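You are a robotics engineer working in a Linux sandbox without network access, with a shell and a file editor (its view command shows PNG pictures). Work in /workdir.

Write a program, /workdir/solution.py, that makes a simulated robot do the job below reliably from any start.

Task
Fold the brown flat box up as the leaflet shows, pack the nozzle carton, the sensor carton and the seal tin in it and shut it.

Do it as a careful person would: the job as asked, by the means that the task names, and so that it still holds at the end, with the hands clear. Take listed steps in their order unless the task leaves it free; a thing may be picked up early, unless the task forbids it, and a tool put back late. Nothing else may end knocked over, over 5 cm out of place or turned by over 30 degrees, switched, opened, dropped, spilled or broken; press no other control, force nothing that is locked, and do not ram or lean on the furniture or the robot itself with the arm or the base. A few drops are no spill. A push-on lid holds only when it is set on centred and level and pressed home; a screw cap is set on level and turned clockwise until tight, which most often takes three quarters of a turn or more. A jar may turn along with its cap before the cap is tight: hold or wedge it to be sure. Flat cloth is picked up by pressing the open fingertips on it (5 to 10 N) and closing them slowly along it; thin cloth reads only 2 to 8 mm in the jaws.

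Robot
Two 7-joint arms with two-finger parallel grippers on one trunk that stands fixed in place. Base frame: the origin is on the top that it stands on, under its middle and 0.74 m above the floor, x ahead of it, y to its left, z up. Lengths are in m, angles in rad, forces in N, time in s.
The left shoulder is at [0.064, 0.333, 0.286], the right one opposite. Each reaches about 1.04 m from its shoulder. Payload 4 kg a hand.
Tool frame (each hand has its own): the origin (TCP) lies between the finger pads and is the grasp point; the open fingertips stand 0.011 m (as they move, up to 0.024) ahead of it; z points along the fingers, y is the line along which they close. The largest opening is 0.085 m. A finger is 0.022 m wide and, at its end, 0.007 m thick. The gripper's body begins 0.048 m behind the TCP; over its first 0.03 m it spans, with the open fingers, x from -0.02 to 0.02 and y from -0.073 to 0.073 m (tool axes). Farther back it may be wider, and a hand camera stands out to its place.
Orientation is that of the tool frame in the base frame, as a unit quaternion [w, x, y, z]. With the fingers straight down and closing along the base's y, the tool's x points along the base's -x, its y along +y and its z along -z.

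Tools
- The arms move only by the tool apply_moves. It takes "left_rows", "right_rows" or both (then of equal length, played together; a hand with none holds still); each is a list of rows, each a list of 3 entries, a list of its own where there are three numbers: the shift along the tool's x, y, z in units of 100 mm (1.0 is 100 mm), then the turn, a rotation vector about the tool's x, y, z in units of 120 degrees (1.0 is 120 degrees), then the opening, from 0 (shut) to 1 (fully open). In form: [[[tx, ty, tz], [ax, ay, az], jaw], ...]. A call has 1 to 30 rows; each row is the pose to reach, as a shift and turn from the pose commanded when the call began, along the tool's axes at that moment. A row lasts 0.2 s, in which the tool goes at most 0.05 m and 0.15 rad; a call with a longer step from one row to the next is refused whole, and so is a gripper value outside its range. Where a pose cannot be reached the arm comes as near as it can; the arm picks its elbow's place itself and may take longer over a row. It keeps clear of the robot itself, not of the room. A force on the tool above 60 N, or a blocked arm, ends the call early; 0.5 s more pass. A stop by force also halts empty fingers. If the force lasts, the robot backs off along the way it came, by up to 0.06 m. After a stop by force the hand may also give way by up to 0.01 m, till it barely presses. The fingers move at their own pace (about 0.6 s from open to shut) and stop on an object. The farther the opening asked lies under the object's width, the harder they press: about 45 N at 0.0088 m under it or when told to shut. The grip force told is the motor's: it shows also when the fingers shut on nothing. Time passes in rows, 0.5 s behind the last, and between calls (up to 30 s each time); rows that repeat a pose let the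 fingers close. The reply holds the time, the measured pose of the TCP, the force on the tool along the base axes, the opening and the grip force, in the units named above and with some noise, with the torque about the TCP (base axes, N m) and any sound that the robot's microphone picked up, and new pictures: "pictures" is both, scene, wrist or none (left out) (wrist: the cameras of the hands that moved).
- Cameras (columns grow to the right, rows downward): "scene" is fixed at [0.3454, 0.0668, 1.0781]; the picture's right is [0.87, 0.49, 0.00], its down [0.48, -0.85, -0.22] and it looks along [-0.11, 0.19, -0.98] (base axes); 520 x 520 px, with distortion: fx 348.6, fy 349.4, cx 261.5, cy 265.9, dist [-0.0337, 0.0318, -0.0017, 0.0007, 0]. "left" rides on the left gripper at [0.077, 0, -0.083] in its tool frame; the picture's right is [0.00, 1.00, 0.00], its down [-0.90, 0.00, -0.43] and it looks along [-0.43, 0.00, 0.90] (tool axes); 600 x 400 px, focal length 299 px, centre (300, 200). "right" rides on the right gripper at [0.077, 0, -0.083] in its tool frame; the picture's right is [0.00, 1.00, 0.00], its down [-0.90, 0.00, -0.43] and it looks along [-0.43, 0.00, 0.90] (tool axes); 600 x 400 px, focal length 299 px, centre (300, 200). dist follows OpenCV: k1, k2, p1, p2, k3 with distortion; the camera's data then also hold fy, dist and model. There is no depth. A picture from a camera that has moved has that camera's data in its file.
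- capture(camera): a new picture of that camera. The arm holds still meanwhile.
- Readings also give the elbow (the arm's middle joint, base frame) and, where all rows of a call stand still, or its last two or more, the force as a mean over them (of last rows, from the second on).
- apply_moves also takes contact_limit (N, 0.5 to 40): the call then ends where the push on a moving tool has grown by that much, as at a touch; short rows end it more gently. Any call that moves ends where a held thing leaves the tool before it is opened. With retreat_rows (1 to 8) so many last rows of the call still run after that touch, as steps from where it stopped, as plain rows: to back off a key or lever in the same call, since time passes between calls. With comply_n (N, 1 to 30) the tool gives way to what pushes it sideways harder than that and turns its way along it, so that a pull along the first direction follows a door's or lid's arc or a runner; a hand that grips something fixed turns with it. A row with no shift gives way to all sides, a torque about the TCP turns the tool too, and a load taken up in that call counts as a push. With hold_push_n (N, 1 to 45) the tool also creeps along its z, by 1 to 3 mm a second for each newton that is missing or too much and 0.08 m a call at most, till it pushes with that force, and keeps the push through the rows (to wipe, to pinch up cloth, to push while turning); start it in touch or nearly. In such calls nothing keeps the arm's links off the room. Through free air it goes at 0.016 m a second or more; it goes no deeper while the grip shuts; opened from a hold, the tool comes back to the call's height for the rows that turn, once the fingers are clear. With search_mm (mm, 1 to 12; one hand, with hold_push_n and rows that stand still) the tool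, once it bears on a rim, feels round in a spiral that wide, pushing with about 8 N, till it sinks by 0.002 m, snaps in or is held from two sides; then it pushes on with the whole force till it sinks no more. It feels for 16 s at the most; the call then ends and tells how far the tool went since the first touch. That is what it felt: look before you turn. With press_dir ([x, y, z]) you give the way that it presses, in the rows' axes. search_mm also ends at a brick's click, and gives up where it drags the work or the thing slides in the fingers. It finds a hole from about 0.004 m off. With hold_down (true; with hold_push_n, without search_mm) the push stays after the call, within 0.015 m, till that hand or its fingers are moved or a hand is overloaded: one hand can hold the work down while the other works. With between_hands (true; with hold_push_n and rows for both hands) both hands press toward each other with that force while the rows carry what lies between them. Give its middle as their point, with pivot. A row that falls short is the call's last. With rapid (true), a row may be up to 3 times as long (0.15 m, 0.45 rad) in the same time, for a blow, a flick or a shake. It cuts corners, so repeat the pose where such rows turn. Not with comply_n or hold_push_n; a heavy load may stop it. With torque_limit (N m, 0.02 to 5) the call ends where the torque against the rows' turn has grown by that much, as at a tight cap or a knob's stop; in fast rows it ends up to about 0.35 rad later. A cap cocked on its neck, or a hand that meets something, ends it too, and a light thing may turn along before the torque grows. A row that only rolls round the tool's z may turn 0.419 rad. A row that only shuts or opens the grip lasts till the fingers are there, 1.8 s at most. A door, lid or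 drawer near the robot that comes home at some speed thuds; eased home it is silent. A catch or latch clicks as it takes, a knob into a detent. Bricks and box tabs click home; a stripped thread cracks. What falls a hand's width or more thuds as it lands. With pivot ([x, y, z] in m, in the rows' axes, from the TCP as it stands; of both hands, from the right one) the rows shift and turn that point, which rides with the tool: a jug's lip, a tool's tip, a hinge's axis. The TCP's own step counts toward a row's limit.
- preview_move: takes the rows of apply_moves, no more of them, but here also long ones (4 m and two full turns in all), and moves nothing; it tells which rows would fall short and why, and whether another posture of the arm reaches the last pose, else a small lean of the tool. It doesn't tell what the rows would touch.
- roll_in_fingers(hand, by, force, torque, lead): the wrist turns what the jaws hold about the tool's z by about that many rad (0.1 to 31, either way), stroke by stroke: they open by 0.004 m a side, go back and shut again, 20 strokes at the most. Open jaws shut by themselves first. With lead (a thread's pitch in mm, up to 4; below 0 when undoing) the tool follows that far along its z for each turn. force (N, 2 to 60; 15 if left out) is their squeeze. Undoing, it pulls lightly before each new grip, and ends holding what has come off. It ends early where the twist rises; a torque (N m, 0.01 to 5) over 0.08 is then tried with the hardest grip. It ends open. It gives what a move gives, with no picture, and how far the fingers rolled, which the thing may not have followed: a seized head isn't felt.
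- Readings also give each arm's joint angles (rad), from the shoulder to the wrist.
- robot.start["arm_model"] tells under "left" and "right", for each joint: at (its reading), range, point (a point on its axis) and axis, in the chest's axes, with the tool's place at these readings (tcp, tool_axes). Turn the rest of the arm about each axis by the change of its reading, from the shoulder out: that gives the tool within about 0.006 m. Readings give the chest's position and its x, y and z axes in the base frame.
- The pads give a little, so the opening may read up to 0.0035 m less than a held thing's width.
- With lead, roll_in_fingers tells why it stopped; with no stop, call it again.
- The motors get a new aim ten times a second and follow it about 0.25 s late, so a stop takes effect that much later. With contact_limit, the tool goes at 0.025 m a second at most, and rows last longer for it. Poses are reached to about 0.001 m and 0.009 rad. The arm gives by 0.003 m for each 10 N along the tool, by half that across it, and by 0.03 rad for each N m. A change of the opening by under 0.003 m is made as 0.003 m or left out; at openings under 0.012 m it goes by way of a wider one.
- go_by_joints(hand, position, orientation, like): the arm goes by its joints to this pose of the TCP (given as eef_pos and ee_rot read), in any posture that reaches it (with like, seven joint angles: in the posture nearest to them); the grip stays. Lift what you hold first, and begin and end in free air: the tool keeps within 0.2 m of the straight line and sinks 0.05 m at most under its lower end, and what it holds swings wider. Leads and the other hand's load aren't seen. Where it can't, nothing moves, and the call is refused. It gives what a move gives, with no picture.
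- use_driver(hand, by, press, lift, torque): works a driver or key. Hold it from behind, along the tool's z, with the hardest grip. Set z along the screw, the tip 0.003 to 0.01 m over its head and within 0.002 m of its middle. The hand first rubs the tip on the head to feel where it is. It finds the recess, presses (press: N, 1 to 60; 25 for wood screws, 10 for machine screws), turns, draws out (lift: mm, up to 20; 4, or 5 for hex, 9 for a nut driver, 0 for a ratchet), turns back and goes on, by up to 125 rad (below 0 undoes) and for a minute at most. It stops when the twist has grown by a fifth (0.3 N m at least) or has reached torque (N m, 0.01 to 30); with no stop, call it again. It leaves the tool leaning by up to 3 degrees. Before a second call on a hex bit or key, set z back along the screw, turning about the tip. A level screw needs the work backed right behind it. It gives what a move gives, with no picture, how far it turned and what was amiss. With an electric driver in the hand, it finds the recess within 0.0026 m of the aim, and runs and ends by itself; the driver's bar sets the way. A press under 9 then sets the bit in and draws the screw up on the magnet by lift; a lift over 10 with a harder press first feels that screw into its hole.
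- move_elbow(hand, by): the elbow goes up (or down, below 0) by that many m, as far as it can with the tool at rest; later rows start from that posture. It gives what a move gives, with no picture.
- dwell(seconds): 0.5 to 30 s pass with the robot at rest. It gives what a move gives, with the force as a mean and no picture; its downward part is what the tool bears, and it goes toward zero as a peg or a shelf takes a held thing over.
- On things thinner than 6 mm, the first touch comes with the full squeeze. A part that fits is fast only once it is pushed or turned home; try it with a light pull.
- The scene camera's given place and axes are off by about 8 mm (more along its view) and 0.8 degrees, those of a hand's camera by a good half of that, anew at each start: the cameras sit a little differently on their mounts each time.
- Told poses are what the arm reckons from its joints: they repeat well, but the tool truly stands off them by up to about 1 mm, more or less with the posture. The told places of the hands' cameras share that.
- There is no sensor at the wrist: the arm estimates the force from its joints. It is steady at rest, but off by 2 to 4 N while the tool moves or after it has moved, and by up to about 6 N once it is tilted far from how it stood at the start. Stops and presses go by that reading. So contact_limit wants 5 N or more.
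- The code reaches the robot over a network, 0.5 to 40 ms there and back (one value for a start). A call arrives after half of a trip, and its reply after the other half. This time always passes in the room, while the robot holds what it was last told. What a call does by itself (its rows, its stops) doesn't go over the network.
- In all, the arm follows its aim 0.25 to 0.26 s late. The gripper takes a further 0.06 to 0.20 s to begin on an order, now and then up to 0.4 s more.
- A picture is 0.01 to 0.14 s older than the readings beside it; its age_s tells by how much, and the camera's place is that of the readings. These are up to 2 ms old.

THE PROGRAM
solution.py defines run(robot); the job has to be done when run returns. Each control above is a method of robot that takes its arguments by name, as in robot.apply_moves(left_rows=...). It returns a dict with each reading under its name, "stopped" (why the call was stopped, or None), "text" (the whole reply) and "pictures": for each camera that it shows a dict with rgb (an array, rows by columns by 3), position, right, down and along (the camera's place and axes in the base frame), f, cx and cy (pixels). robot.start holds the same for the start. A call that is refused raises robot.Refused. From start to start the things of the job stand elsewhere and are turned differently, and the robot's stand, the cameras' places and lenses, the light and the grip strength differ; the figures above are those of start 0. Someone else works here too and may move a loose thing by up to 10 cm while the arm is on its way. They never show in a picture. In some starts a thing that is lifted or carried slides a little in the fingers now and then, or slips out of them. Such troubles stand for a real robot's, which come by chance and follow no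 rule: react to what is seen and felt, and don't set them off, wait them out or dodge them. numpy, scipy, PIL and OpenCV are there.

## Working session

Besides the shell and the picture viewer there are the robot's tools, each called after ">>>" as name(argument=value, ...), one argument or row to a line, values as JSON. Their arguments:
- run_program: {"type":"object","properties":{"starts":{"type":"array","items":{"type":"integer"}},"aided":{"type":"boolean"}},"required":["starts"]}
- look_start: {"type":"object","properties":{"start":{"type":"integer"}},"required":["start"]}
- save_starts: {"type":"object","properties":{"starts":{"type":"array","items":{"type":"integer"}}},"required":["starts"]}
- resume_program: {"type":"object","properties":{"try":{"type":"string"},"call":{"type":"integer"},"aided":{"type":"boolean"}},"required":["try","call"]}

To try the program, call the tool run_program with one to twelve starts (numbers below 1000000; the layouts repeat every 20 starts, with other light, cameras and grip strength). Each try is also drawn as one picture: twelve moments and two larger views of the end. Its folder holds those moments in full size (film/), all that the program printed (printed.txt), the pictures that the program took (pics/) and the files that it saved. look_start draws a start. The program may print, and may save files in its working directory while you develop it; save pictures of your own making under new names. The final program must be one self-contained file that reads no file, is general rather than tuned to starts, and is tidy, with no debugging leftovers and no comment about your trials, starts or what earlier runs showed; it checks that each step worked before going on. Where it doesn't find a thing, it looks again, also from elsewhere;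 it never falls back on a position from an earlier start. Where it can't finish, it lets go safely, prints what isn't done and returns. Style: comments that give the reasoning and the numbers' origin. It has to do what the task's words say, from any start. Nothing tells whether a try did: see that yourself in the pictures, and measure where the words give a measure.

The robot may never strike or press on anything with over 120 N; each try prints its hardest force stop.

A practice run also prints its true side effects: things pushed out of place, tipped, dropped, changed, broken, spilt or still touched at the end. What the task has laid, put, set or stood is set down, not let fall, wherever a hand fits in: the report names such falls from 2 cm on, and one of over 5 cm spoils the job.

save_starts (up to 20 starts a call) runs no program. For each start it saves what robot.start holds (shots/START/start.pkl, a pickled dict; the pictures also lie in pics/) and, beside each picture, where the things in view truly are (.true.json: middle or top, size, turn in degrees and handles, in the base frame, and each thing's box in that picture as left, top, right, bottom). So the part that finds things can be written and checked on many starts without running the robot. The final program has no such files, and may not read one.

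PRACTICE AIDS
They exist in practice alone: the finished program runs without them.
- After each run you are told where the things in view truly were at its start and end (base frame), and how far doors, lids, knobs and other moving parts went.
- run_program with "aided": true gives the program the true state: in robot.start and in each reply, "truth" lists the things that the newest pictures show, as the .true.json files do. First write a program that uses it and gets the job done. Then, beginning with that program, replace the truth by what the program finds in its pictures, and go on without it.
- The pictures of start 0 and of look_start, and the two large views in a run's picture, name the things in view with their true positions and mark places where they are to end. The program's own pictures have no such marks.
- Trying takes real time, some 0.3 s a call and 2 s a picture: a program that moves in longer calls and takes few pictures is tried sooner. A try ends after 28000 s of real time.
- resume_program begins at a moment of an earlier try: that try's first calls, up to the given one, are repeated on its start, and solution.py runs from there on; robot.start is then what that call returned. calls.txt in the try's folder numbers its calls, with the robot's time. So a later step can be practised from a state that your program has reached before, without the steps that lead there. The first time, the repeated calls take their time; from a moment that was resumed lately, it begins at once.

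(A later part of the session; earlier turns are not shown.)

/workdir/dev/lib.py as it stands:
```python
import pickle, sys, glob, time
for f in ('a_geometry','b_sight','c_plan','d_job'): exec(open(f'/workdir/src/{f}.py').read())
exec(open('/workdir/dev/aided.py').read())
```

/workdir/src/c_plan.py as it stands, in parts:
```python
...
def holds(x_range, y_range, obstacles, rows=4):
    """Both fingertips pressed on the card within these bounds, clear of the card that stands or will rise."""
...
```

View /workdir/runs/081_start67/film.png

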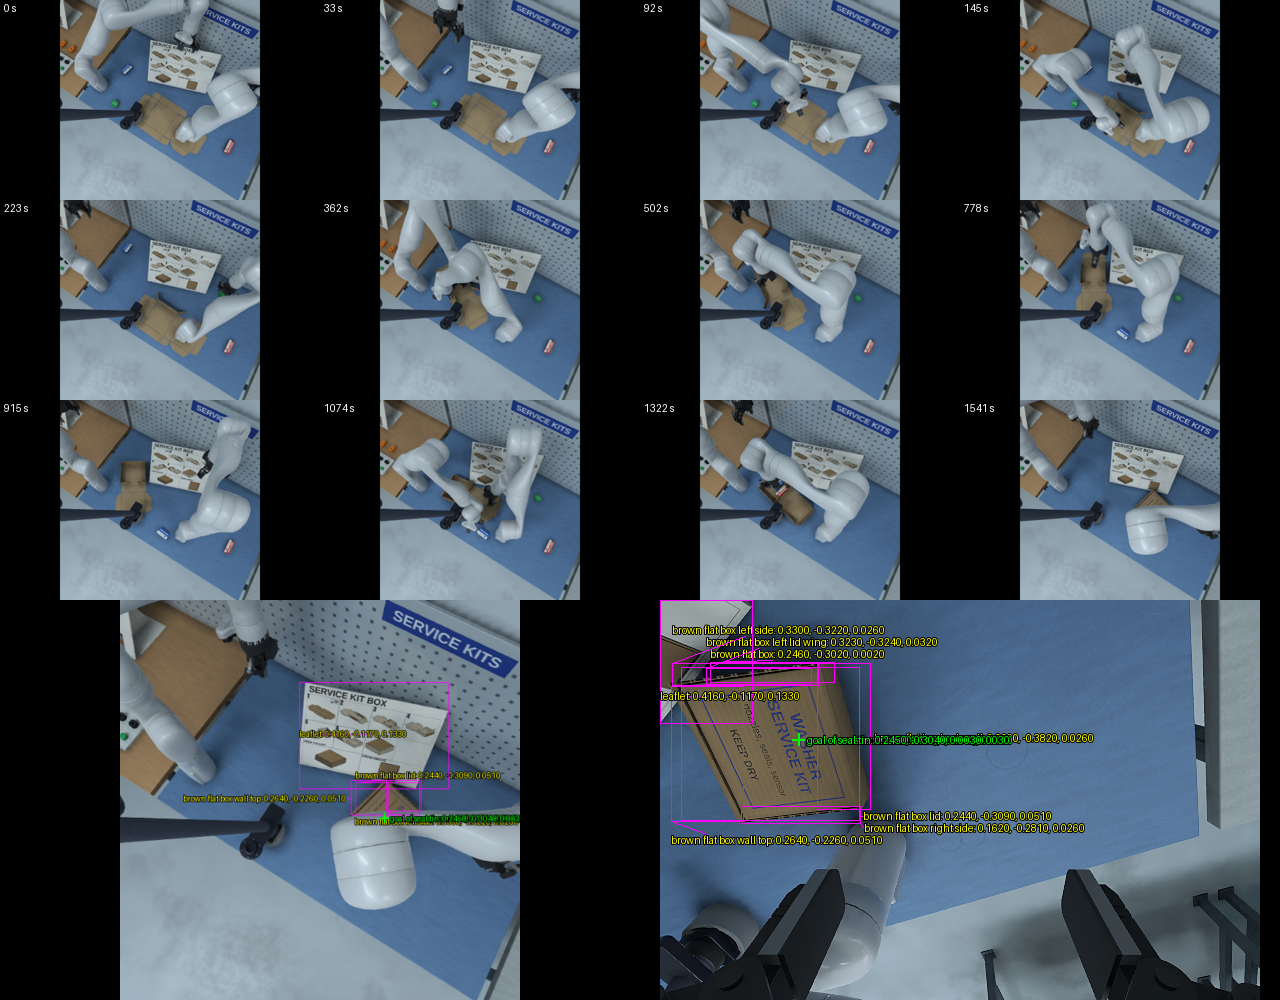

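```bash
cd /workdir && grep -n "^def \|^class \|    def " src/c_plan.py src/d_job.py | head -150
```

```text
src/c_plan.py:23:def fingertip_path(crease, outward, track, R):
src/c_plan.py:32:def edge_track(length, bite):
src/c_plan.py:38:def lift_track(length):
src/c_plan.py:42:    def arc(angles):
src/c_plan.py:52:def face_track(radius, angles):
src/c_plan.py:58:def pushes(crease, outward, spots, track, cameras=(1, -1), leans=(0, 10, -10, 20, -20)):
src/c_plan.py:68:def flap_strokes(name, length, spots, until, flat):
src/c_plan.py:85:def front_strokes(side):
src/c_plan.py:96:def on_face(angles, name, radius):
src/c_plan.py:102:def jaw_strokes(spots, track, leans=(0, 10, -10, 20, -20)):
src/c_plan.py:112:def wall_point(state, radius):
src/c_plan.py:116:def roll_strokes(front, top, inner):
src/c_plan.py:137:def reroll_strokes(front):
src/c_plan.py:155:def ear_stroke(name, R, start):
src/c_plan.py:166:    def touching(fold, radius, back):
src/c_plan.py:172:    def way(middle, gap, height):
src/c_plan.py:176:    def by_outer(fold, radius, gap, height=0.0):
src/c_plan.py:179:    def by_inner(fold, slack, gap=None):
src/c_plan.py:195:def ear_strokes(name, start):
src/c_plan.py:208:def back_strokes():
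src/c_plan.py:210:    def arc(angles, gap, step):
src/c_plan.py:218:def lid_track(angles, step):
src/c_plan.py:233:def tuck_track():
src/c_plan.py:239:def wall_holds():
src/c_plan.py:250:def holds(x_range, y_range, obstacles, rows=4):
src/c_plan.py:267:def swept(angles, name, folds):
src/c_plan.py:279:class Room:
src/c_plan.py:282:    def __init__(self):
src/c_plan.py:288:    def on_bench(self, points):
src/c_plan.py:294:    def robot_distance(points):
src/c_plan.py:299:    def leaflet_distance(self, points):
src/c_plan.py:304:    def item_distance(self, points, name):
src/c_plan.py:308:    def hand_distance(self, points, items=()):
src/c_plan.py:314:    def free_round(self, points, footing, items):
src/c_plan.py:318:    def card_margin(self, points, place, items=()):
src/c_plan.py:329:class Variants:
src/c_plan.py:332:    def __init__(self, strokes):
src/c_plan.py:349:    def _telling(ways):
src/c_plan.py:357:    def margins(self, hand, place, room, items=(), card=None):
src/c_plan.py:375:def reach_margin(hand, wrist, camera):
src/c_plan.py:387:def to_segment(points, start, ends):
src/c_plan.py:399:def best_of(plans):
src/c_plan.py:403:def plan_alone(variants, places, room, items=(), card=None):
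src/c_plan.py:414:class Fold:
src/c_plan.py:417:    def __init__(self, strokes, holding, card, edge=None, lever_limit=0.04):
src/c_plan.py:431:    def _apart(moving, still):
src/c_plan.py:437:    def plan(self, place, room, items=()):
src/c_plan.py:472:    def distrust(self, plan):
src/c_plan.py:491:def outcomes(name):
src/c_plan.py:503:def ears_at(folds):
src/c_plan.py:508:def fold_for(name, flat=True):
src/c_plan.py:540:def roll_for(front, top, inner):
src/c_plan.py:547:def seats(pinching):
src/c_plan.py:555:def drags():
src/c_plan.py:563:def pinches(name):
src/c_plan.py:573:def between(a, b, fraction):
src/c_plan.py:577:def standing(angles):
src/c_plan.py:581:class Slides:
src/c_plan.py:585:    def __init__(self, angles, start, room):
src/c_plan.py:614:    def way(self, end):
src/c_plan.py:620:    def plan(self, way, longest):
src/c_plan.py:637:def grips(name, slack, floor):
src/c_plan.py:652:def obstacles(box, angles, contents):
src/c_plan.py:659:def takes(name, floor):
src/c_plan.py:664:def plan_carry(name, target, room, card, floor, hands=HANDS):
src/c_plan.py:685:def floor_at(box, angles, place):
src/c_plan.py:690:def tips_at(track, leans=(0, 15, -15, 30, -30)):
src/c_plan.py:696:def plan_topple(name, middle, axes, room, card):
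src/c_plan.py:715:def astride(frame, pad, top, shift):
src/c_plan.py:727:def plan_push(name, place, top, square, room, card):
src/c_plan.py:734:    def room_round(shift):
src/c_plan.py:738:    def worth(degrees, length):
src/c_plan.py:777:def plan_view(hand, points, room, rolls=(0, 40, -40, 80, -80), apart_from=()):
src/d_job.py:15:class Job:
src/d_job.py:16:    def __init__(self, robot):
src/d_job.py:33:    def view(self, hand):
src/d_job.py:39:    def view_from(self, hand, p, R):
src/d_job.py:46:    def view_of(self, hand, points, **options):
src/d_job.py:53:    def sweep(self):
src/d_job.py:62:    def survey(self):
src/d_job.py:90:    def sight(self, name, views, near=None):
src/d_job.py:96:    def views_of(self, points, count):
src/d_job.py:104:    def search(self, name, last):
src/d_job.py:117:    def find_lost(self):
src/d_job.py:128:    def box_views(self, after):
src/d_job.py:135:    def look(self):
src/d_job.py:159:    def slot(self, name, place):
src/d_job.py:162:    def floor(self, place):
src/d_job.py:165:    def check_packed(self, name, views):
src/d_job.py:178:    def in_world(self, stroke, place=None):
src/d_job.py:182:    def span(self, stroke, place=None):
src/d_job.py:188:    def hover(self, hand, stroke, place=None):
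src/d_job.py:192:    def approach(self, hand, stroke):
src/d_job.py:197:    def confirm(self, view):
src/d_job.py:203:    def hold_down(self, hand, stroke, force):
src/d_job.py:215:    def lift(self, hand, stroke, outward, force):
src/d_job.py:233:    def roll(self, hand, stroke):
src/d_job.py:240:    def shut_lid(self, plan):
src/d_job.py:248:        def tuck(track):
src/d_job.py:263:    def fold(self, name, plan):
src/d_job.py:283:    def descend(self, plan, stations):
src/d_job.py:289:    def set_upright(self, plan):
src/d_job.py:295:    def seat(self, plan):
src/d_job.py:303:    def slide(self, slides, way):
src/d_job.py:319:    def take(self, name, plan):
src/d_job.py:343:    def check_grip(self, hand, name):
src/d_job.py:347:    def put(self, name, hand, stroke, target):
src/d_job.py:369:    def carry(self, name, plan):
src/d_job.py:385:    def draw_clear(self, name, middle, axes):
src/d_job.py:415:    def plan(self, name, place, items):
src/d_job.py:430:    def due(self):
src/d_job.py:450:    def merit(self, groups, place, items):
src/d_job.py:463:    def better_place(self, groups, slides):
src/d_job.py:465:        def worth_of(i, items):
src/d_job.py:483:    def put_aside(self, name, stations):
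src/d_job.py:507:    def attempt(self, what, most=TRIES):
src/d_job.py:512:    def make_room(self, groups, name, plan):
src/d_job.py:532:    def step(self, groups):
src/d_job.py:561:    def let_go(self):
src/d_job.py:572:    def work(self):
src/d_job.py:590:def run(robot):
```

```bash
cd /workdir && python - <<'E'
import re
s=open('src/c_plan.py').read()
i=s.find('def holds(')
j=s.find('class Fold')
print(s[i:i+2200])
print('......')
print(s[j:j+5200])
E
```

```text
def holds(x_range, y_range, obstacles, rows=4):
    """Both fingertips pressed on the card within these bounds, clear of the card that stands or will rise."""
    tree, balls = cKDTree(obstacles), tool_balls(HOLD_GAP)
    strokes = []
    for roll, lean in product(rad(np.arange(0, 360, 45)), (0, 12, -12, 24, -24)):
        R = downward(heading(roll), lean)
        spread = np.abs(R[:2, 1]) * (HOLD_GAP + FINGER) / 2
        for x, y in product(np.linspace(x_range[0] + spread[0], x_range[1] - spread[0], 4),
                            np.linspace(y_range[0] + spread[1], y_range[1] - spread[1], rows)):
            p = np.array([x, y, CARD + PAD * abs(R[2, 0])]) - tip(HOLD_GAP) * R[:, 2]
            column = np.vstack([p + Z * up + balls[:, :3] @ R.T for up in (0, 0.02, 0.04)])
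            if (tree.query(column)[0] - np.tile(balls[:, 3], 3)).min() > 0.005:
                ways = [(p + Z * 0.06, HOLD_GAP, 0.045), (p + Z * 0.005, HOLD_GAP, 0.015), (p - Z * PRESS, HOLD_GAP, 0.004)]
                strokes.append(Stroke(ways, R, 0.0002 * abs(lean)))
    return strokes


def swept(angles, name, folds):
    """The card that stands, and the room that one panel passes through."""
    return raised(np.vstack([card_points({**angles, name: fold}) for fold in folds]))


# ---------------------------------------------------------------------------------------------
# Choosing among the variants. A margin is the least room left, in m.
# ---------------------------------------------------------------------------------------------

ROOMY = 0.02  # more room than this counts for nothing


class Room:
    """What stands on the bench besides the box."""

    def __init__(self):
        self.leaflet = (2, 0, 0)  # middle of its front edge, and the way in which it leans back; far off till seen
        self.bench = None  # x from, x to, y from, y to
        self.items = {}  # name: place
        self.failed = Counter()  # by item, hand and lean: how often the arm fell short

    def on_bench(self, points):
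        """How far the points lie inside the bench's edges."""
        x0, x1, y0, y1 = self.bench
        return np.minimum(points[..., :2] - [x0, y0], [x1, y1] - points[..., :2]).min
......
class Fold:
    """A stroke of one hand while the other holds the box down. A lift gives the outward side of the edge it pushes."""

    def __init__(self, strokes, holding, card, edge=None, lever_limit=0.04):
        self.work, self.hold, self.card, self.edge = Variants(strokes), Variants(holding), card, edge
        still = self.hold.balls[:, :len(tool_balls(0)) * 2]
        self.apart = np.array([self._apart(balls, still) for balls in self.work.balls])
        self.cost = self.work.cost[:, None] + self.hold.cost
        self.pressed = np.array([[p + R @ [0, side * gap / 2, tip(gap)] for side in (1, -1)]
                                 for (*_, (p, gap, _)), R, _ in holding])
        if edge is not None:
            self.feet = np.array([s.ways[AT_EDGE - 2][0] + tip(0) * s.R[:, 2] for s in strokes])
            # A push that passes the holding fingers far off would turn the blank under them.
            lever = np.abs((self.feet[:, None] - self.pressed.mean(axis=1)) @ np.cross(edge, Z))
            self.cost = self.cost + 0.05 * lever + np.maximum(lever - lever_limit, 0)

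    @staticmethod
    def _apart(moving, still):
        moving = moving[moving[:, 3] > 0.015]
        still = still[:, still[0, :, 3] > 0.015]
        square = (still[..., :3] ** 2).sum(-1)[..., None] + (moving[:, :3] ** 2).sum(-1) - 2 * still[..., :3] @ moving[:, :3].T
        return (np.sqrt(np.maximum(square, 0)) - still[..., 3:] - moving[:, 3]).min(axis=(1, 2))

    def plan(self, place, room, items=()):
        best = NO_PLAN
        if room.card_margin(self.card, place, items) < 0.002:
            return best
        for hand in HANDS:
            other = OTHER[hand]
            work = self.work.margins(hand, place, room, items)
            if self.edge is not None:
                # The fingertip presses on the bench. Just off the bench it would catch on that edge, not the card's.
                inside = room.on_bench(placed(place, self.feet))
                work[(inside < -0.004) & (inside > -0.036)] = -1
            j = np.flatnonzero(work > 0)
            if not len(j):
                continue
            hold = self.hold.margins(other, place, room, items)
            k = np.flatnonzero((hold > 0) & (room.on_bench(placed(place, self.pressed)).min(axis=1) > 0.004))
            if not len(k):
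                continue
            # The forearms run from the wrists toward their bases, and may neither cross nor pass the other wrist.
            moving = placed(place, self.work.wrists[j])[..., :2]
            still = placed(place, self.hold.wrists[k, 0])[:, :2]
            forearms = np.minimum(to_segment(moving, SHOULDER[other][:2], still),
                                  to_segment(still[:, None], SHOULDER[hand][:2], moving[:, 0]).T) - 0.115
            uncrossed = (np.sign(SHOULDER[hand][1]) * (moving[:, :1, 1] - still[:, 1]) + 0.05) / 5
            # The robot's own guard keeps the flange 0.125 from the other upper arm.
            flanges = placed(place, (self.work.wrists[j, -1:] + self.work.tcps[j, -1:]) / 2)
            upper_arm = to_segment(flanges, SHOULDER[other], high_elbow(other, placed(place, self.hold.wrists[k, 0]))) - 0.13
            alone = np.minimum(work[j, None], hold[k])
            margin = np.minimum.reduce([alone, self.apart[np.ix_(j, k)], forearms, uncrossed, upper_arm])
            score = np.where(margin > 0, margin - self.cost[np.ix_(j, k)], -1)
            a, b = np.unravel_index(np.argmax(score), score.shape)
            if score[a, b] > best.score:
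                best = Plan(score[a, b], hand, self.work.strokes[j[a]], self.hold.strokes[k[b]], self, (j[a], k[b]))
        return best

    def distrust(self, plan):
        """A stroke that has failed is next tried in another variant, if there is one."""
        self.cost[plan.choice[0]] += 0.006
        self.cost[:, plan.choice[1]] += 0.006


BASE = (-0.072, 0.072), (-0.066, 0.066)  # where fingertips are well on the base
LID = (-0.068, 0.068), (0.145, 0.27)
SIDES = ("side+", "side-")
UPRIGHTS = ("upright+", "upright-")
EARS = ("front ear+", "front ear-", "back ear+", "back ear-")
FRONT_EDGES = ("front+", "front-")
WINGS = ("wing+", "wing-")
WALLS_UP = dict.fromkeys(SIDES, 86)
EARS_IN = {**WALLS_UP, **dict.fromkeys(EARS, 85)}
TRAY = {**EARS_IN, **dict.fromkeys(SIDES + EARS[:2], 90), **ROLLED}
READY = {**TRAY, **dict.fromkeys(WINGS, 93), "flap": 60}


def outcomes(name):
    """Where a step leaves the panels that it moves: if it works, and if it fails half way."""
    if name in SIDES:
        return [{name: 84, "front ear" + name[-1]: -40, "back ear" + name[-1]: -40}]
    if name in EARS + WINGS:
        return [{name: 94}]
    if name in ("inner", "seat"):
        return [ROLLED, {"front": 50, "top": 40, "inner": 50}]
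    return {"front": [{"front": 23}], "flap": [{"flap": 63}], "back": [{"back": 22}],
            "lid": [{"back": 88, "lid": 92, "flap": 88}, {"back": 48, "lid": 42, "flap": 55}]}.get(name, [])


def ears_at(folds):
    return raised(np.vstack([card_points({**WALLS_UP, **dict.fromkeys(EARS, fold)}) for fold in folds]))


@lru_cache(None)
def fold_for(name, flat=True):
    """The fold that brings this panel up, whichever of its 
```

```bash
cd /workdir && sed -n 1,32p src/d_job.py && sed -n 195,282p src/d_job.py && sed -n 500,620p src/d_job.py && sed -n 505,545p src/c_plan.py; cat dev/holdstop.py; cat mk.sh
```

```text
# ---------------------------------------------------------------------------------------------
# The job: look, do the first thing that is still to do, look again.
# ---------------------------------------------------------------------------------------------

GOOD = 0.003  # a plan with this score is worth taking without moving the box first
FAIR = -0.012  # and one with this, once it has been moved
TRIES = 6
FLAT = 0.95  # the cosine of the tilt up to which an item counts as lying flat
MISFIT = 0.08  # a model that fits covers bench with 0.03 of its area at most
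SURVEY = [(0.30, 0.50, 10), (0.32, 0.48, -25), (0.30, 0.14, -25), (0.26, 0.13, 15)]  # x, y to the own side, lean


class Job:
    def __init__(self, robot):
        self.robot = robot
        self.room = Room()
        self.arms = Arms(robot, self.room)
        self.cameras = {hand: Camera() for hand in HANDS}
        self.place = None
        self.angles = dict.fromkeys(PANELS, 0.0)
        self.seated = False
        self.moved = False  # whether the box has been slid for the step that is due
        self.packed = {}  # the items that were set down in the box: their places in its frame
        self.tries = Counter()
        self.lost = set()  # the items that have to be looked for
        self.cramped = set()  # those that the fingers did not get round
        self.busy = None  # the step that the hands last worked on

    # Looking

        self.confirm(self.view(hand))

    def confirm(self, view):
        place = fit_place([view], self.place, self.angles)
        if apart(place, self.place) > 0.012 or Model(place, self.angles).misfit([view]) > MISFIT:
            raise Snag("the box has been moved")
        self.place = place

    def hold_down(self, hand, stroke, force):
        """The arm's stiffness varies with its posture, from 2 to 3 N a mm, so the push is trimmed by the force reading."""
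        arms = self.arms
        self.approach(hand, stroke)
        free = arms.force(hand)[2]
        arms.follow(hand, *self.in_world(stroke))
        give, missing = arms.give(hand)[2], force - (arms.force(hand)[2] - free)
        if not 0.005 < give < PRESS + 0.004:
            raise Snag("the holding hand did not come down on the card")
        if missing > 3:
            arms.go(hand, arms.p[hand] - Z * min(missing / 2400, 0.005), step=0.004)

    def lift(self, hand, stroke, outward, force):
        """Pushes on the cut edge with this force till the stroke's first rest, and goes on from where the edge was felt."""
        arms = self.arms
        ways, R = self.in_world(stroke)
        outward = rot(Z * self.place[2]) @ outward
        arms.follow(hand, ways[:2], R)
        free = arms.force(hand)
        arms.follow(hand, ways[2:AT_EDGE], R)
        for _ in range(3):
            missing = force - (arms.force(hand) - free) @ outward
            if missing > 1.5:
                arms.go(hand, arms.p[hand] - outward * min(missing / 1300, 0.005), step=0.003)
        deeper = arms.p[hand] - ways[AT_EDGE - 1][0]
        felt = outward * np.clip((arms.measured(hand)[0] - ways[2][0]) @ outward + BESIDE, -0.008, 0.008)
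        rest = next((i for i, way in enumerate(ways) if way[2] == REST), len(ways))
        shifted = [(p + (deeper if i <= rest else felt), gap, step) for i, (p, gap, step) in enumerate(ways)]
        arms.follow(hand, shifted[AT_EDGE:], R)

    def roll(self, hand, stroke):
        arms = self.arms
        ways, R = self.in_world(stroke)
        arms.follow(hand, ways[:-len(RELEASE)], R)
        arms.grip(hand, 0.0)
        arms.follow(hand, [(None, None, REST)] + ways[-len(RELEASE):], R)

    def shut_lid(self, plan):
        """One hand brings the lid over; the other holds the box till then, and folds the flap in as it comes down."""
        arms, hand, tucker = self.arms, plan.hand, OTHER[plan.hand]
        ways, R = self.in_world(plan.stroke)
        ends = np.cumsum([len(stage) for stage in LID_STAGES])
        swept_up, low, dipped, home, off = (ways[a:b] for a, b in zip([0, *ends], ends))
        spot = (plan.hold.ways[0][0] + tip(0) * plan.hold.R[:, 2]) * X

        def tuck(track):
            path = fingertip_path(spot, -Y, [(-y, z, step) for y, z, step in track], plan.hold.R)
            arms.follow(tucker, *self.in_world(Stroke(path, plan.hold.R, 0)))

        arms.follow(hand, swept_up, R)
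        tuck([(-0.08, 0.060, 0.005), (-0.108, 0.075, 0.01)])
        arms.follow(hand, low, R)
        tuck(tuck_track())
        # Card that meets card edge-on would be crushed: the hand stops at a touch.
        dipping = arms.follow(hand, dipped, R, contact_limit=15)
        tuck([(-0.10, 0.065, 0.005)])
        if dipping:
            arms.follow(hand, home, R, contact_limit=15)
        arms.follow(hand, off, R)

    def fold(self, name, plan):
        arms, hand, holder, fold = self.arms, plan.hand, OTHER[plan.hand], plan.fold
        fold.distrust(plan)
        arms.make_way(hand, self.span(plan.hold))
        self.hold_down(holder, plan.hold, 20 if name in ("back", "lid") else 28)
        self.hover(hand, plan.stroke)
        if name != "lid":  # from there only the raised lid shows, which says little of the box's place
            self.confirm(self.view(hand))
        if name == "lid":
            self.shut_lid(plan)
        elif name == "inner":
            self.roll(hand, plan.stroke)
        elif fold.edge is None:
            arms.follow(hand, *self.in_world(plan.stroke))
        else:
            # From about 16 N on, a push toward the crease makes the edge ride up the finger, rather than slip under it.
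            self.lift(hand, plan.stroke, fold.edge, 13 if name == "front" else 19)
        arms.make_way(hand, self.span(plan.hold))
        arms.rise(holder)

                    best = worth[i] + 3 * plan.score, plan
        if best[1] is None:
            self.draw_clear(name, np.array([*start[:2], self.floor(start) + ITEM_HEIGHT / 2]), rot(Z * start[2]))
        else:
            self.attempt(name + " aside")
            self.carry(name, best[1])

    def attempt(self, what, most=TRIES):
        self.tries[what] += 1
        if self.tries[what] > most:
            raise GiveUp(f"{most} tries at the {what} failed")

    def make_room(self, groups, name, plan):
        """Moves an item or the box, so that the step gets more room. Returns False if nothing would help."""
        for item, place in self.room.items.items():
            if self.floor(place):  # it would slide along with the box
                self.put_aside(item, [self.place])
                return True
        slides = Slides(self.angles, self.place, self.room)
        way, gone = self.better_place(groups, slides)
        if gone:
            self.put_aside(gone[0], slides.places[way])
        elif len(way) > 1 and self.tries["slide"] < 2 * TRIES:
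            self.tries["slide"] += 1
            self.slide(slides, way)
            self.look()
        elif name in ITEMS:
            self.put_aside(name, [self.place])
        else:
            return False
        return True

    def step(self, groups):
        names, items = groups[0], list(self.room.items)
        name, plan = max(((name, self.plan(name, self.place, items)) for name in names), key=lambda entry: entry[1].score)
        self.busy = None
        if plan.score < (FAIR if self.moved or name in ITEMS else GOOD) and self.make_room(groups, name, plan):
            return
        if not plan.hand:
            raise GiveUp("there is no room for the " + " or ".join(names))
        self.moved, self.busy, self.tries["slide"] = False, name, 0
        self.attempt(name)
        if name in ITEMS:
            if not self.carry(name, plan):
                return
            del self.room.items[name]
            self.packed[name] = np.array([*SLOTS[name], 0])
        elif name == "seat":
            self.seat(plan)
        elif name in UPRIGHTS:
            self.set_upright(plan)
        else:
            self.fold(name, plan)
        self.look()
        if not rolled(self.angles):
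            self.arms.clicks = 0
        elif name == "seat" and (self.arms.clicks >= 2 or self.tries[name] >= 3):
            # Each tab clicks. A wall that stands after three presses holds, too, though a click was missed.
            self.seated = True
            self.angles.update(dict.fromkeys(SIDES + EARS[:2], 90))

    def let_go(self):
        """Opens the fingers a little, and draws both hands up: first the one that stands higher, unless it is stuck."""
        arms = self.arms
        low = [hand for hand in sorted(HANDS, key=lambda h: -arms.p[h][2]) if arms.p[hand][2] < HIGH - 0.01]
        for hand in low:
            arms.grip(hand, min(max(arms.gap[hand], arms.opening(hand) + 0.012), OPEN))
            with suppress(OutOfReach):
                arms.rise(hand)
        for hand in low:
            arms.rise(hand)

    def work(self):
        for snags in range(20):
            try:
                if snags:
                    self.let_go()
                if self.room.bench is None:
                    self.survey()
                else:
                    self.look()
                while self.due():
                    self.find_lost()
                    self.step(self.due())
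                return
            except Snag as snag:
                print(f"Looking again: {snag}.")
        raise GiveUp("too much has gone wrong")


def run(robot):
    job = Job(robot)
    try:
        job.work()
        print("The box is folded, packed and shut.")
    except GiveUp as reason:
        print(f"Not done, since {reason}. Left to do: {', '.join(sum(job.due(), []))}.")
    try:
        job.let_go()
    except Snag as snag:
        print(f"The hands are not clear: {snag}.")


@lru_cache(None)
def fold_for(name, flat=True):
    """The fold that brings this panel up, whichever of its fellows stand already."""
    outward = PANELS[name].outward if name in PANELS else None
    edge = outward if flat else None
    if name in SIDES:
        strokes = flap_strokes(name, WALL, (0, -0.03, 0.03, -0.06, 0.06), 162, flat)
        holding = holds(*BASE, swept(WALLS_UP, name, range(15, 165, 15)))
        return Fold(strokes, holding, swept({}, name, range(15, 165, 15)), edge)
    if name in EARS:
        card = np.vstack([swept(EARS_IN, name, range(0, 180, 15)), ears_at(range(-45, 110, 25))])
        holding = holds(BASE[0], sorted(outward[1] * np.array([0.06, -0.18])), card, 6)
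        # Folding the side wall over has bent the ear outward, to about -43 degrees.
        return Fold(ear_strokes(name, -55 if flat else 3), holding, swept(WALLS_UP, name, (-30, 0, 30, 60)))
    if name in FRONT_EDGES:
        card = swept(EARS_IN, "front", range(15, 75, 10))
        holding = holds(*BASE, np.vstack([card, ears_at([103])]), 5)
        return Fold(front_strokes(SIGN[name[-1]]), holding, card, SIGN[name[-1]] * X, 0.125)
    if name == "back":
        return Fold(back_strokes(), wall_holds(), swept(READY, "back", range(0, 70, 8)))
    if name == "lid":
        strokes = pushes(np.zeros(3), Y, (0, -0.035, 0.035), sum(LID_STAGES, []), [1], (0, 12, -12, 22, -22, 30, -30))
        return Fold(strokes, wall_holds(), swept(READY, "back", range(20, 95, 8)))
    if name == "flap":
        # The flap must stay springy: its push on the front wall is all that keeps the lid shut.
        strokes = flap_strokes(name, 0.0406, (0, -0.025, 0.025, -0.05, 0.05), 118, flat)
    else:
        strokes = flap_strokes(name, 0.0413, (0.014, -0.012, 0.04), 164, flat)
    holding = holds(*LID, swept(READY, name, range(15, 180, 15)))
    return Fold(strokes, holding, swept(TRAY, name, range(15, 105, 15)), edge)


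@lru_cache(None)
def roll_for(front, top, inner):
    card = np.vstack([swept(EARS_IN, "front", range(30, 105, 15)), swept({**EARS_IN, "front": 90}, "top", range(30, 180, 30))])
    strokes = roll_strokes(max(front, 22), top, inner) if top + inner < 100 else reroll_strokes(front)
    return Fold(strokes, holds(BASE[0], (0, 0.115), np.vstack([card, ears_at([103])]), 5), card)


exec(open('/workdir/dev/lib.py').read())
rows = []
for f in sorted(sum((glob.glob('runs/%s_*/trace.pkl' % a) for a in sys.argv[1:]), [])):
    T = pickle.load(open(f, 'rb')); seq = []
    for t in T + [dict(tag='end', k='x')]:
        if t['tag'] in PANELS and t['k'] != 'capture': seq.append(t); continue
        if t['tag'] in PANELS or not seq: continue
        name = seq[0]['tag']; pl = [s for s in seq][-1]['place']
        both = [s for s in seq if max(s['left_eef_pos'][2], s['right_eef_pos'][2]) < 0.12]
        first = [s for s in seq if min(s['left_eef_pos'][2], s['right_eef_pos'][2]) < 0.06]
        if both and first:
            h = min(HANDS, key=lambda h: first[0][h + '_eef_pos'][2]); s = both[0]
            w, x, y, z = s[h + '_ee_rot']; R = Rotation.from_quat([x, y, z, w]).as_matrix()
            out = rot(Z * pl[2]) @ PANELS[name].outward
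            creep = max(apart(b[h + '_eef_pos'], s[h + '_eef_pos']) for b in both)
            stop = any(b['stopped'] and 'passed its' in b['stopped'] for b in seq)
            wr = np.linalg.norm((np.array(s[h + '_eef_pos']) - WRIST * R[:, 2] - SHOULDER[h]))
            rad_ = unit((np.array(s[h + '_eef_pos']) - SHOULDER[h]) * [1, 1, 0])
            rows.append((name, f[5:16], s['n'], h[0], R[:, 2] @ out, abs(R[:, 1] @ out), s[h + '_contact_force'][2], max(b[h + '_contact_force'][2] for b in both), creep * 1000, wr, rad_ @ out, stop))
        seq = []
pickle.dump(rows, open('/tmp/rows.pkl', 'wb'))
for r in sorted(rows, key=lambda r: r[4]):
    if r[0].startswith('side') or r[-1]: print('%s %s #%d %s z.out %.2f y.out %.2f F %.0f max %.0f creep %.0f wrist %.2f radial %.1f %s' % (*r[:-1], 'STOP' * r[-1]))
#!/bin/sh
cd /workdir && cat src/a_geometry.py src/b_sight.py src/c_plan.py src/d_job.py dev/aided.py "$@" > solution.py
```

```bash
cd /workdir && python dev/holdstop.py 077 081 | awk '{print $1, $6, $8, $NF=="STOP"}' | sort | uniq -c | sort -k4,4 -k3,3; python dev/holdstop.py 077 081 | grep STOP; cat dev/p48.py | head -40
```

```text
      1 side+ -0.00 0.00 0
      2 side+ 0.00 0.00 0
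      2 side- 0.00 0.00 0
      1 side- 0.01 0.00 0
      6 side+ 0.20 0.00 0
      6 side- 0.20 0.00 0
      5 side+ 0.21 0.00 0
     10 side- 0.21 0.00 0
      1 side+ 0.40 0.00 0
      1 side+ 0.41 0.00 0
      1 side- 0.41 0.00 0
      1 side+ 0.42 0.00 0
      1 side+ -0.01 0.01 0
      1 side+ 0.21 0.01 0
      1 side- 0.21 0.01 0
      2 side+ 0.14 0.70 1
      1 side- 0.14 0.71 0
      4 side+ 0.14 0.71 0
      4 side+ 0.14 0.71 1
      1 side+ 0.15 0.71 0
      2 side- -0.00 1.00 0
      1 front z.out y.out 1
front ear- 081_start69 #213 l z.out -0.01 y.out 0.00 F 4 max 4 creep 0 wrist 0.42 radial -0.8 STOP
side+ 081_start67 #151 l z.out 0.14 y.out 0.71 F 28 max 28 creep 3 wrist 0.27 radial -0.9 STOP
side+ 081_start64 #131 l z.out 0.14 y.out 0.70 F 27 max 27 creep 4 wrist 0.28 radial -0.9 STOP
side+ 077_start45 #163 l z.out 0.14 y.out 0.71 F 27 max 27 creep 7 wrist 0.28 radial -0.9 STOP
side+ 077_start45 #138 l z.out 0.14 y.out 0.70 F 30 max 30 creep 1 wrist 0.28 radial -0.8 STOP
side+ 081_start64 #157 l z.out 0.14 y.out 0.71 F 26 max 26 creep 1 wrist 0.30 radial -0.8 STOP
side+ 081_start77 #132 r z.out 0.14 y.out 0.71 F 24 max 24 creep 7 wrist 0.32 radial -0.8 STOP
exec(open('/workdir/dev/lib.py').read())
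def state(run, n):
    R = pickle.load(open('runs/%s/records.pkl' % run,'rb'))
    r = [r for r in R if r['n'] >= n][0]
    room = Room(); room.leaflet, room.bench, room.items = r['leaflet'], r['bench'], dict(r['items'])
    return r, room
def tell(plan, place):
    if not plan.hand: print('  none'); return
    R = plan.stroke.R
    print('  ', plan.hand, '%.0f' % (plan.score*1000), 'z', (rot(-Z*place[2]) @ R[:,2]).round(2), 'gap', plan.stroke.ways[0][1], [tuple((unplaced(place, p + tip(g) * R[:, 2])*1000).round().astype(int).tolist()) for p, g, _ in plan.stroke.ways[-2:]])
name='nozzle carton'
r, room = state('077_start48', 590); place = r['place']
card = obstacles(place, READY, {})
for nm, x, y, a in [(name,-25,-36,-10),(name,-29,-40,0),(name,-29,-49,0),(name,-45,-40,0),(name,-55,0,90),('sensor carton',0,-50,5),('seal tin',50,-40,0),('seal tin',0,-46,0), (name,-31,-20,0), (name,-31,-28,0)]:
    room.items = {nm: np.array([*placed(place, [x/1000,y/1000,0])[:2], place[2]+rad(a)])}
    slot = np.array([*placed(place, [*SLOTS[nm], 0])[:2], place[2]])
    t=time.time(); c = plan_carry(nm, slot, room, card, partial(floor_at, place, READY))
    plan = plan_push(nm, room.items[nm], 0.023, place[2], room, card)
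    print(nm, x, y, a, 'carry %.0f' % (c.score*1000), '%.1fs' % (time.time()-t)); tell(plan, place)
r, room = state('077_start51', 620); place = r['place']
print(room.items[name]); plan = plan_push(name, room.items[name], 0.02, place[2], room, obstacles(place, r['angles'], {})); tell(plan, np.zeros(3))
# slot margins in the runs
for f in sorted(glob.glob('runs/077_*/records.pkl')):
    R = pickle.load(open(f,'rb')); out = []; seen = set()
    for r in R:
        nxt = [n for n in SLOTS if n not in r['packed']]
        if r['tag'] == 'carry' and r['angles']['flap'] > 40 and nxt and nxt[0] not in seen and nxt[0] in r['items']:
            nm = nxt[0]; seen.add(nm); place = r['place']
            room = Room(); room.leaflet, room.bench, room.items = r['leaflet'], r['bench'], dict(r['items'])
            c = plan_carry(nm, np.array([*placed(place, [*SLOTS[nm], 0])[:2], place[2]]), room, obstacles(place, READY, r['packed']), partial(floor_at, place, READY))
            out.append('%s %.0f' % (nm[:4], c.score*1000))
    print(f[5:16], out, re.findall(r'(?:NOZZ|SENS|SEAL)\(.*?\)', open(f.replace('records.pkl','printed.txt')).read())[-3:])
r, room = state('077_start51', 620); place = r['place']
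c = plan_carry(name, np.array([*placed(place, [*SLOTS[name], 0])[:2], place[2]]), room, obstacles(place, READY, {}), partial(floor_at, place, READY)); print(c.score, c.choice)
```

```bash
cd /workdir && python dev/holdstop.py 077 081 | grep ^side | sort -k16,16 | awk '{print $1,$2,$3,$4,"z",$6,"y",$8,"F",$10,"creep",$14,"wrist",$16,"rad",$18,$19}'; sed -n 372,400p src/c_plan.py
```

```text
side- 077_start51 #162 l z -0.00 y 1.00 F 27 creep 6 wrist 0.24 rad -1.0 
side- 081_start71 #162 l z -0.00 y 1.00 F 31 creep 5 wrist 0.24 rad -1.0 
side+ 081_start79 #159 r z 0.14 y 0.71 F 27 creep 7 wrist 0.26 rad -0.6 
side+ 081_start67 #151 l z 0.14 y 0.71 F 28 creep 3 wrist 0.27 rad -0.9 STOP
side+ 077_start45 #138 l z 0.14 y 0.70 F 30 creep 1 wrist 0.28 rad -0.8 STOP
side+ 077_start45 #163 l z 0.14 y 0.71 F 27 creep 7 wrist 0.28 rad -0.9 STOP
side+ 081_start64 #131 l z 0.14 y 0.70 F 27 creep 4 wrist 0.28 rad -0.9 STOP
side+ 081_start67 #170 l z 0.14 y 0.71 F 23 creep 8 wrist 0.28 rad -0.8 
side+ 077_start41 #122 r z 0.20 y 0.00 F 26 creep 6 wrist 0.29 rad -0.7 
side+ 081_start64 #182 l z 0.15 y 0.71 F 29 creep 7 wrist 0.29 rad -0.9 
side- 077_start56 #69 r z 0.00 y 0.00 F 26 creep 4 wrist 0.29 rad 0.3 
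side- 081_start77 #78 l z 0.01 y 0.00 F 29 creep 3 wrist 0.29 rad 0.5 
side+ 081_start64 #157 l z 0.14 y 0.71 F 26 creep 1 wrist 0.30 rad -0.8 STOP
side+ 081_start66 #118 r z -0.01 y 0.01 F 27 creep 7 wrist 0.30 rad -0.9 
side- 077_start48 #78 l z 0.21 y 0.00 F 28 creep 3 wrist 0.30 rad 0.8 
side- 081_start68 #77 l z 0.21 y 0.00 F 28 creep 3 wrist 0.30 rad 0.8 
side+ 077_start48 #127 r z 0.20 y 0.00 F 30 creep 5 wrist 0.31 rad -0.8 
side- 077_start40 #125 l z 0.20 y 0.00 F 26 creep 8 wrist 0.31 rad -0.8 
side+ 081_start77 #132 r z 0.14 y 0.71 F 24 creep 7 wrist 0.32 rad -0.8 STOP
side- 077_start43 #75 l z 0.21 y 0.00 F 29 creep 3 wrist 0.32 rad 0.7 
side- 081_start63 #77 l z 0.21 y 0.00 F 28 creep 3 wrist 0.32 rad 0.7 
side+ 077_start45 #190 l z 0.21 y 0.00 F 24 creep 8 wrist 0.33 rad -0.9 
side+ 081_start77 #154 r z 0.14 y 0.71 F 30 creep 9 wrist 0.33 rad -0.9 
side+ 077_start42 #84 l z 0.20 y 0.00 F 26 creep 5 wrist 0.35 rad 0.5 
side- 077_start55 #104 l z 0.41 y 0.00 F 30 creep 6 wrist 0.35 rad -0.6 
side+ 081_start68 #126 l z 0.14 y 0.71 F 28 creep 8 wrist 0.36 rad -0.9 
side+ 081_start69 #135 r z 0.40 y 0.00 F 30 creep 6 wrist 0.36 rad -0.6 
side+ 077_start53 #73 r z 0.21 y 0.00 F 27 creep 3 wrist 0.37 rad 0.6 
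side+ 081_start78 #164 r z 0.41 y 0.00 F 27 creep 8 wrist 0.37 rad -0.7 
side- 081_start74 #73 r z 0.00 y 0.00 F 26 creep 5 wrist 0.37 rad 0.1 
side- 081_start79 #206 l z 0.21 y 0.01 F 30 creep 3 wrist 0.41 rad 0.5 
side- 077_start41 #72 l z 0.21 y 0.00 F 29 creep 5 wrist 0.42 rad 0.3 
side- 081_start78 #212 l z 0.21 y 0.00 F 26 creep 4 wrist 0.42 rad 0.5 
side+ 077_start43 #126 r z 0.20 y 0.00 F 27 creep 6 wrist 0.44 rad -0.4 
side+ 077_start55 #70 r z 0.21 y 0.00 F 27 creep 3 wrist 0.44 rad 0.4 
side+ 081_start63 #128 r z 0.20 y 0.00 F 27 creep 6 wrist 0.44 rad -0.4 
side+ 081_start71 #105 r z 0.21 y 0.01 F 28 creep 7 wrist 0.44 rad 0.1 
side- 081_start64 #83 r z 0.21 y 0.00 F 26 creep 4 wrist 0.44 rad 0.1 
side+ 077_start51 #108 r z 0.21 y 0.00 F 25 creep 6 wrist 0.45 rad 0.1 
side+ 077_start40 #78 r z 0.21 y 0.00 F 24 creep 4 wrist 0.46 rad 0.4 
side+ 081_start74 #128 r z 0.20 y 0.00 F 24 creep 7 wrist 0.46 rad -0.3 
side- 077_start42 #136 l z 0.20 y 0.00 F 27 creep 7 wrist 0.46 rad -0.4 
side- 077_start45 #76 r z 0.20 y 0.00 F 26 creep 6 wrist 0.46 rad 0.2 
side- 077_start50 #141 l z 0.20 y 0.00 F 25 creep 6 wrist 0.46 rad -0.5 
side- 077_start53 #121 l z 0.20 y 0.00 F 27 creep 7 wrist 0.46 rad -0.5 
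side- 081_start69 #183 l z 0.14 y 0.71 F 25 creep 7 wrist 0.46 rad 0.6 
side- 077_start52 #73 l z 0.20 y 0.00 F 25 creep 7 wrist 0.47 rad 0.1 
side- 081_start66 #71 r z 0.21 y 0.00 F 26 creep 6 wrist 0.47 rad 0.1 
side- 081_start67 #72 l z 0.21 y 0.00 F 21 creep 7 wrist 0.47 rad 0.0 
side- 081_start72 #69 l z 0.21 y 0.00 F 24 creep 6 wrist 0.47 rad 0.1 
side+ 077_start50 #93 l z 0.42 y 0.00 F 21 creep 6 wrist 0.48 rad 0.6 
side+ 077_start52 #166 r z -0.00 y 0.00 F 24 creep 3 wrist 0.53 rad 0.4 
side+ 081_start72 #158 r z 0.00 y 0.00 F 23 creep 4 wrist 0.53 rad 0.4 
side+ 077_start56 #143 r z 0.00 y 0.00 F 22 creep 4 wrist 0.54 rad 0.4 
        return margin


def reach_margin(hand, wrist, camera):
    """The elbow folds till the wrist is 0.245 from the shoulder; the last joint ends with the camera toward it.

    The arm would meet the mast 100 degrees in from straight ahead; the first joint ends 160 degrees out."""
    arm = wrist - SHOULDER[hand]
    facing = (unit(arm[..., :2]) * unit(camera[..., :2])).sum(axis=-1)
    inward = -arm[..., 1] * np.sign(SHOULDER[hand][1])
    off_mast = np.maximum(arm[..., 0] + 0.19 * inward + 0.01, -0.09 - inward)
    return np.minimum.reduce([(np.hypot(arm[..., 0], arm[..., 1]) - 0.24) / 2, (0.72 - np.linalg.norm(arm, axis=-1)) / 2,
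                              (facing + 0.9) / 10, off_mast / 3])


def to_segment(points, start, ends):
    """Distances from j groups of points to the k segments from start to ends: the least in each group."""
    way = ends - start
    offset = points - start
    along = np.clip(offset @ way.T / (way ** 2).sum(-1), 0, 1)
    return np.linalg.norm(offset[:, :, None] - along[..., None] * way, axis=-1).min(axis=1)


Plan = namedtuple("Plan", "score hand stroke hold fold choice", defaults=[None] * 5)
NO_PLAN = Plan(-1)


def best_of(plans):
    return max(plans, key=lambda plan: plan.score, default=NO_PLAN)
```

```bash
cd /workdir && python - <<'E'
import pickle, collections
rows=pickle.load(open('/tmp/rows.pkl','rb'))
c=collections.Counter((r[0][:4] if 'ear' not in r[0] else 'ear', round(r[5],1), r[-1]) for r in rows)
for k in sorted(c): print(k,c[k])
E
grep -n "passed its\|force" runs/081_start69/calls.txt | head; sed -n 208,216p runs/081_start69/calls.txt | cut -c1-260; grep -n "Looking again" runs/081_*/printed.txt runs/077_*/printed.txt | cut -c1-170
```

```text
('ear', np.float64(0.0), False) 25
('ear', np.float64(0.0), True) 1
('ear', np.float64(0.7), False) 53
('ear', np.float64(1.0), False) 19
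('flap', np.float64(0.0), False) 5
('flap', np.float64(0.7), False) 18
('flap', np.float64(1.0), False) 2
('fron', np.float64(0.7), False) 28
('inne', np.float64(0.0), False) 2
('inne', np.float64(0.7), False) 14
('inne', np.float64(1.0), False) 9
('side', np.float64(0.0), False) 40
('side', np.float64(0.7), False) 6
('side', np.float64(0.7), True) 6
('side', np.float64(1.0), False) 2
('wing', np.float64(0.0), False) 24
('wing', np.float64(0.7), False) 23
('wing', np.float64(1.0), False) 5
208 368.8 s apply_moves
209 371.3 s apply_moves
210 373.8 s apply_moves
211 374.7 s apply_moves
212 374.7 s capture
213 380.8 s apply_moves
214 381.7 s apply_moves
215 384.0 s apply_moves
216 384.9 s apply_moves
runs/081_start64/printed.txt:6:Looking again: stopped in row 2 (left hand): the force on the tool passed its limit at 60 N (the readings are from after the stop).
runs/081_start64/printed.txt:9:Looking again: stopped in row 8 (left hand): the force on the tool passed its limit at 60 N (the readings are from after the stop).
runs/081_start66/printed.txt:21:Looking again: the seal tin is not in the fingers.
runs/081_start67/printed.txt:5:Looking again: stopped in row 2 (left hand): the force on the tool passed its limit at 60 N (the readings are from after the stop).
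runs/081_start68/printed.txt:21:Looking again: the right hand did not reach its pose.
runs/081_start69/printed.txt:9:Looking again: stopped in row 28 (left hand): the force on the tool passed its limit at 60 N (the readings are from after the stop).
runs/081_start72/printed.txt:3:Looking again: the seal tin is not in the fingers.
runs/081_start77/printed.txt:5:Looking again: stopped in row 1 (right hand): the force on the tool passed its limit at 60 N (the readings are from after the stop).
runs/077_start41/printed.txt:19:Looking again: the nozzle carton is not in the fingers.
runs/077_start43/printed.txt:17:Looking again: stopped in row 4 (right hand): the held thing left the tool.
runs/077_start43/printed.txt:20:Looking again: stopped in row 7 (right hand): the held thing left the tool.
runs/077_start43/printed.txt:23:Looking again: stopped in row 5 (right hand): the held thing left the tool.
runs/077_start45/printed.txt:5:Looking again: stopped in row 2 (left hand): the force on the tool passed its limit at 60 N (the readings are from after the stop).
runs/077_start45/printed.txt:8:Looking again: stopped in row 2 (left hand): the force on the tool passed its limit at 60 N (the readings are from after the stop).
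runs/077_start48/printed.txt:20:Looking again: stopped in row 8 (left hand): the held thing left the tool.
runs/077_start48/printed.txt:29:Looking again: a finger came down on the nozzle carton.
runs/077_start48/printed.txt:32:Looking again: a finger came down on the nozzle carton.
runs/077_start48/printed.txt:35:Looking again: a finger came down on the nozzle carton.
runs/077_start48/printed.txt:38:Looking again: a finger came down on the nozzle carton.
runs/077_start48/printed.txt:41:Looking again: a finger came down on the nozzle carton.
runs/077_start52/printed.txt:3:Looking again: the seal tin is not in the fingers.
runs/077_start52/printed.txt:22:Looking again: the right hand did not reach its pose.
runs/077_start55/printed.txt:7:Looking again: stopped in row 5 (left hand): the held thing left the tool.
```

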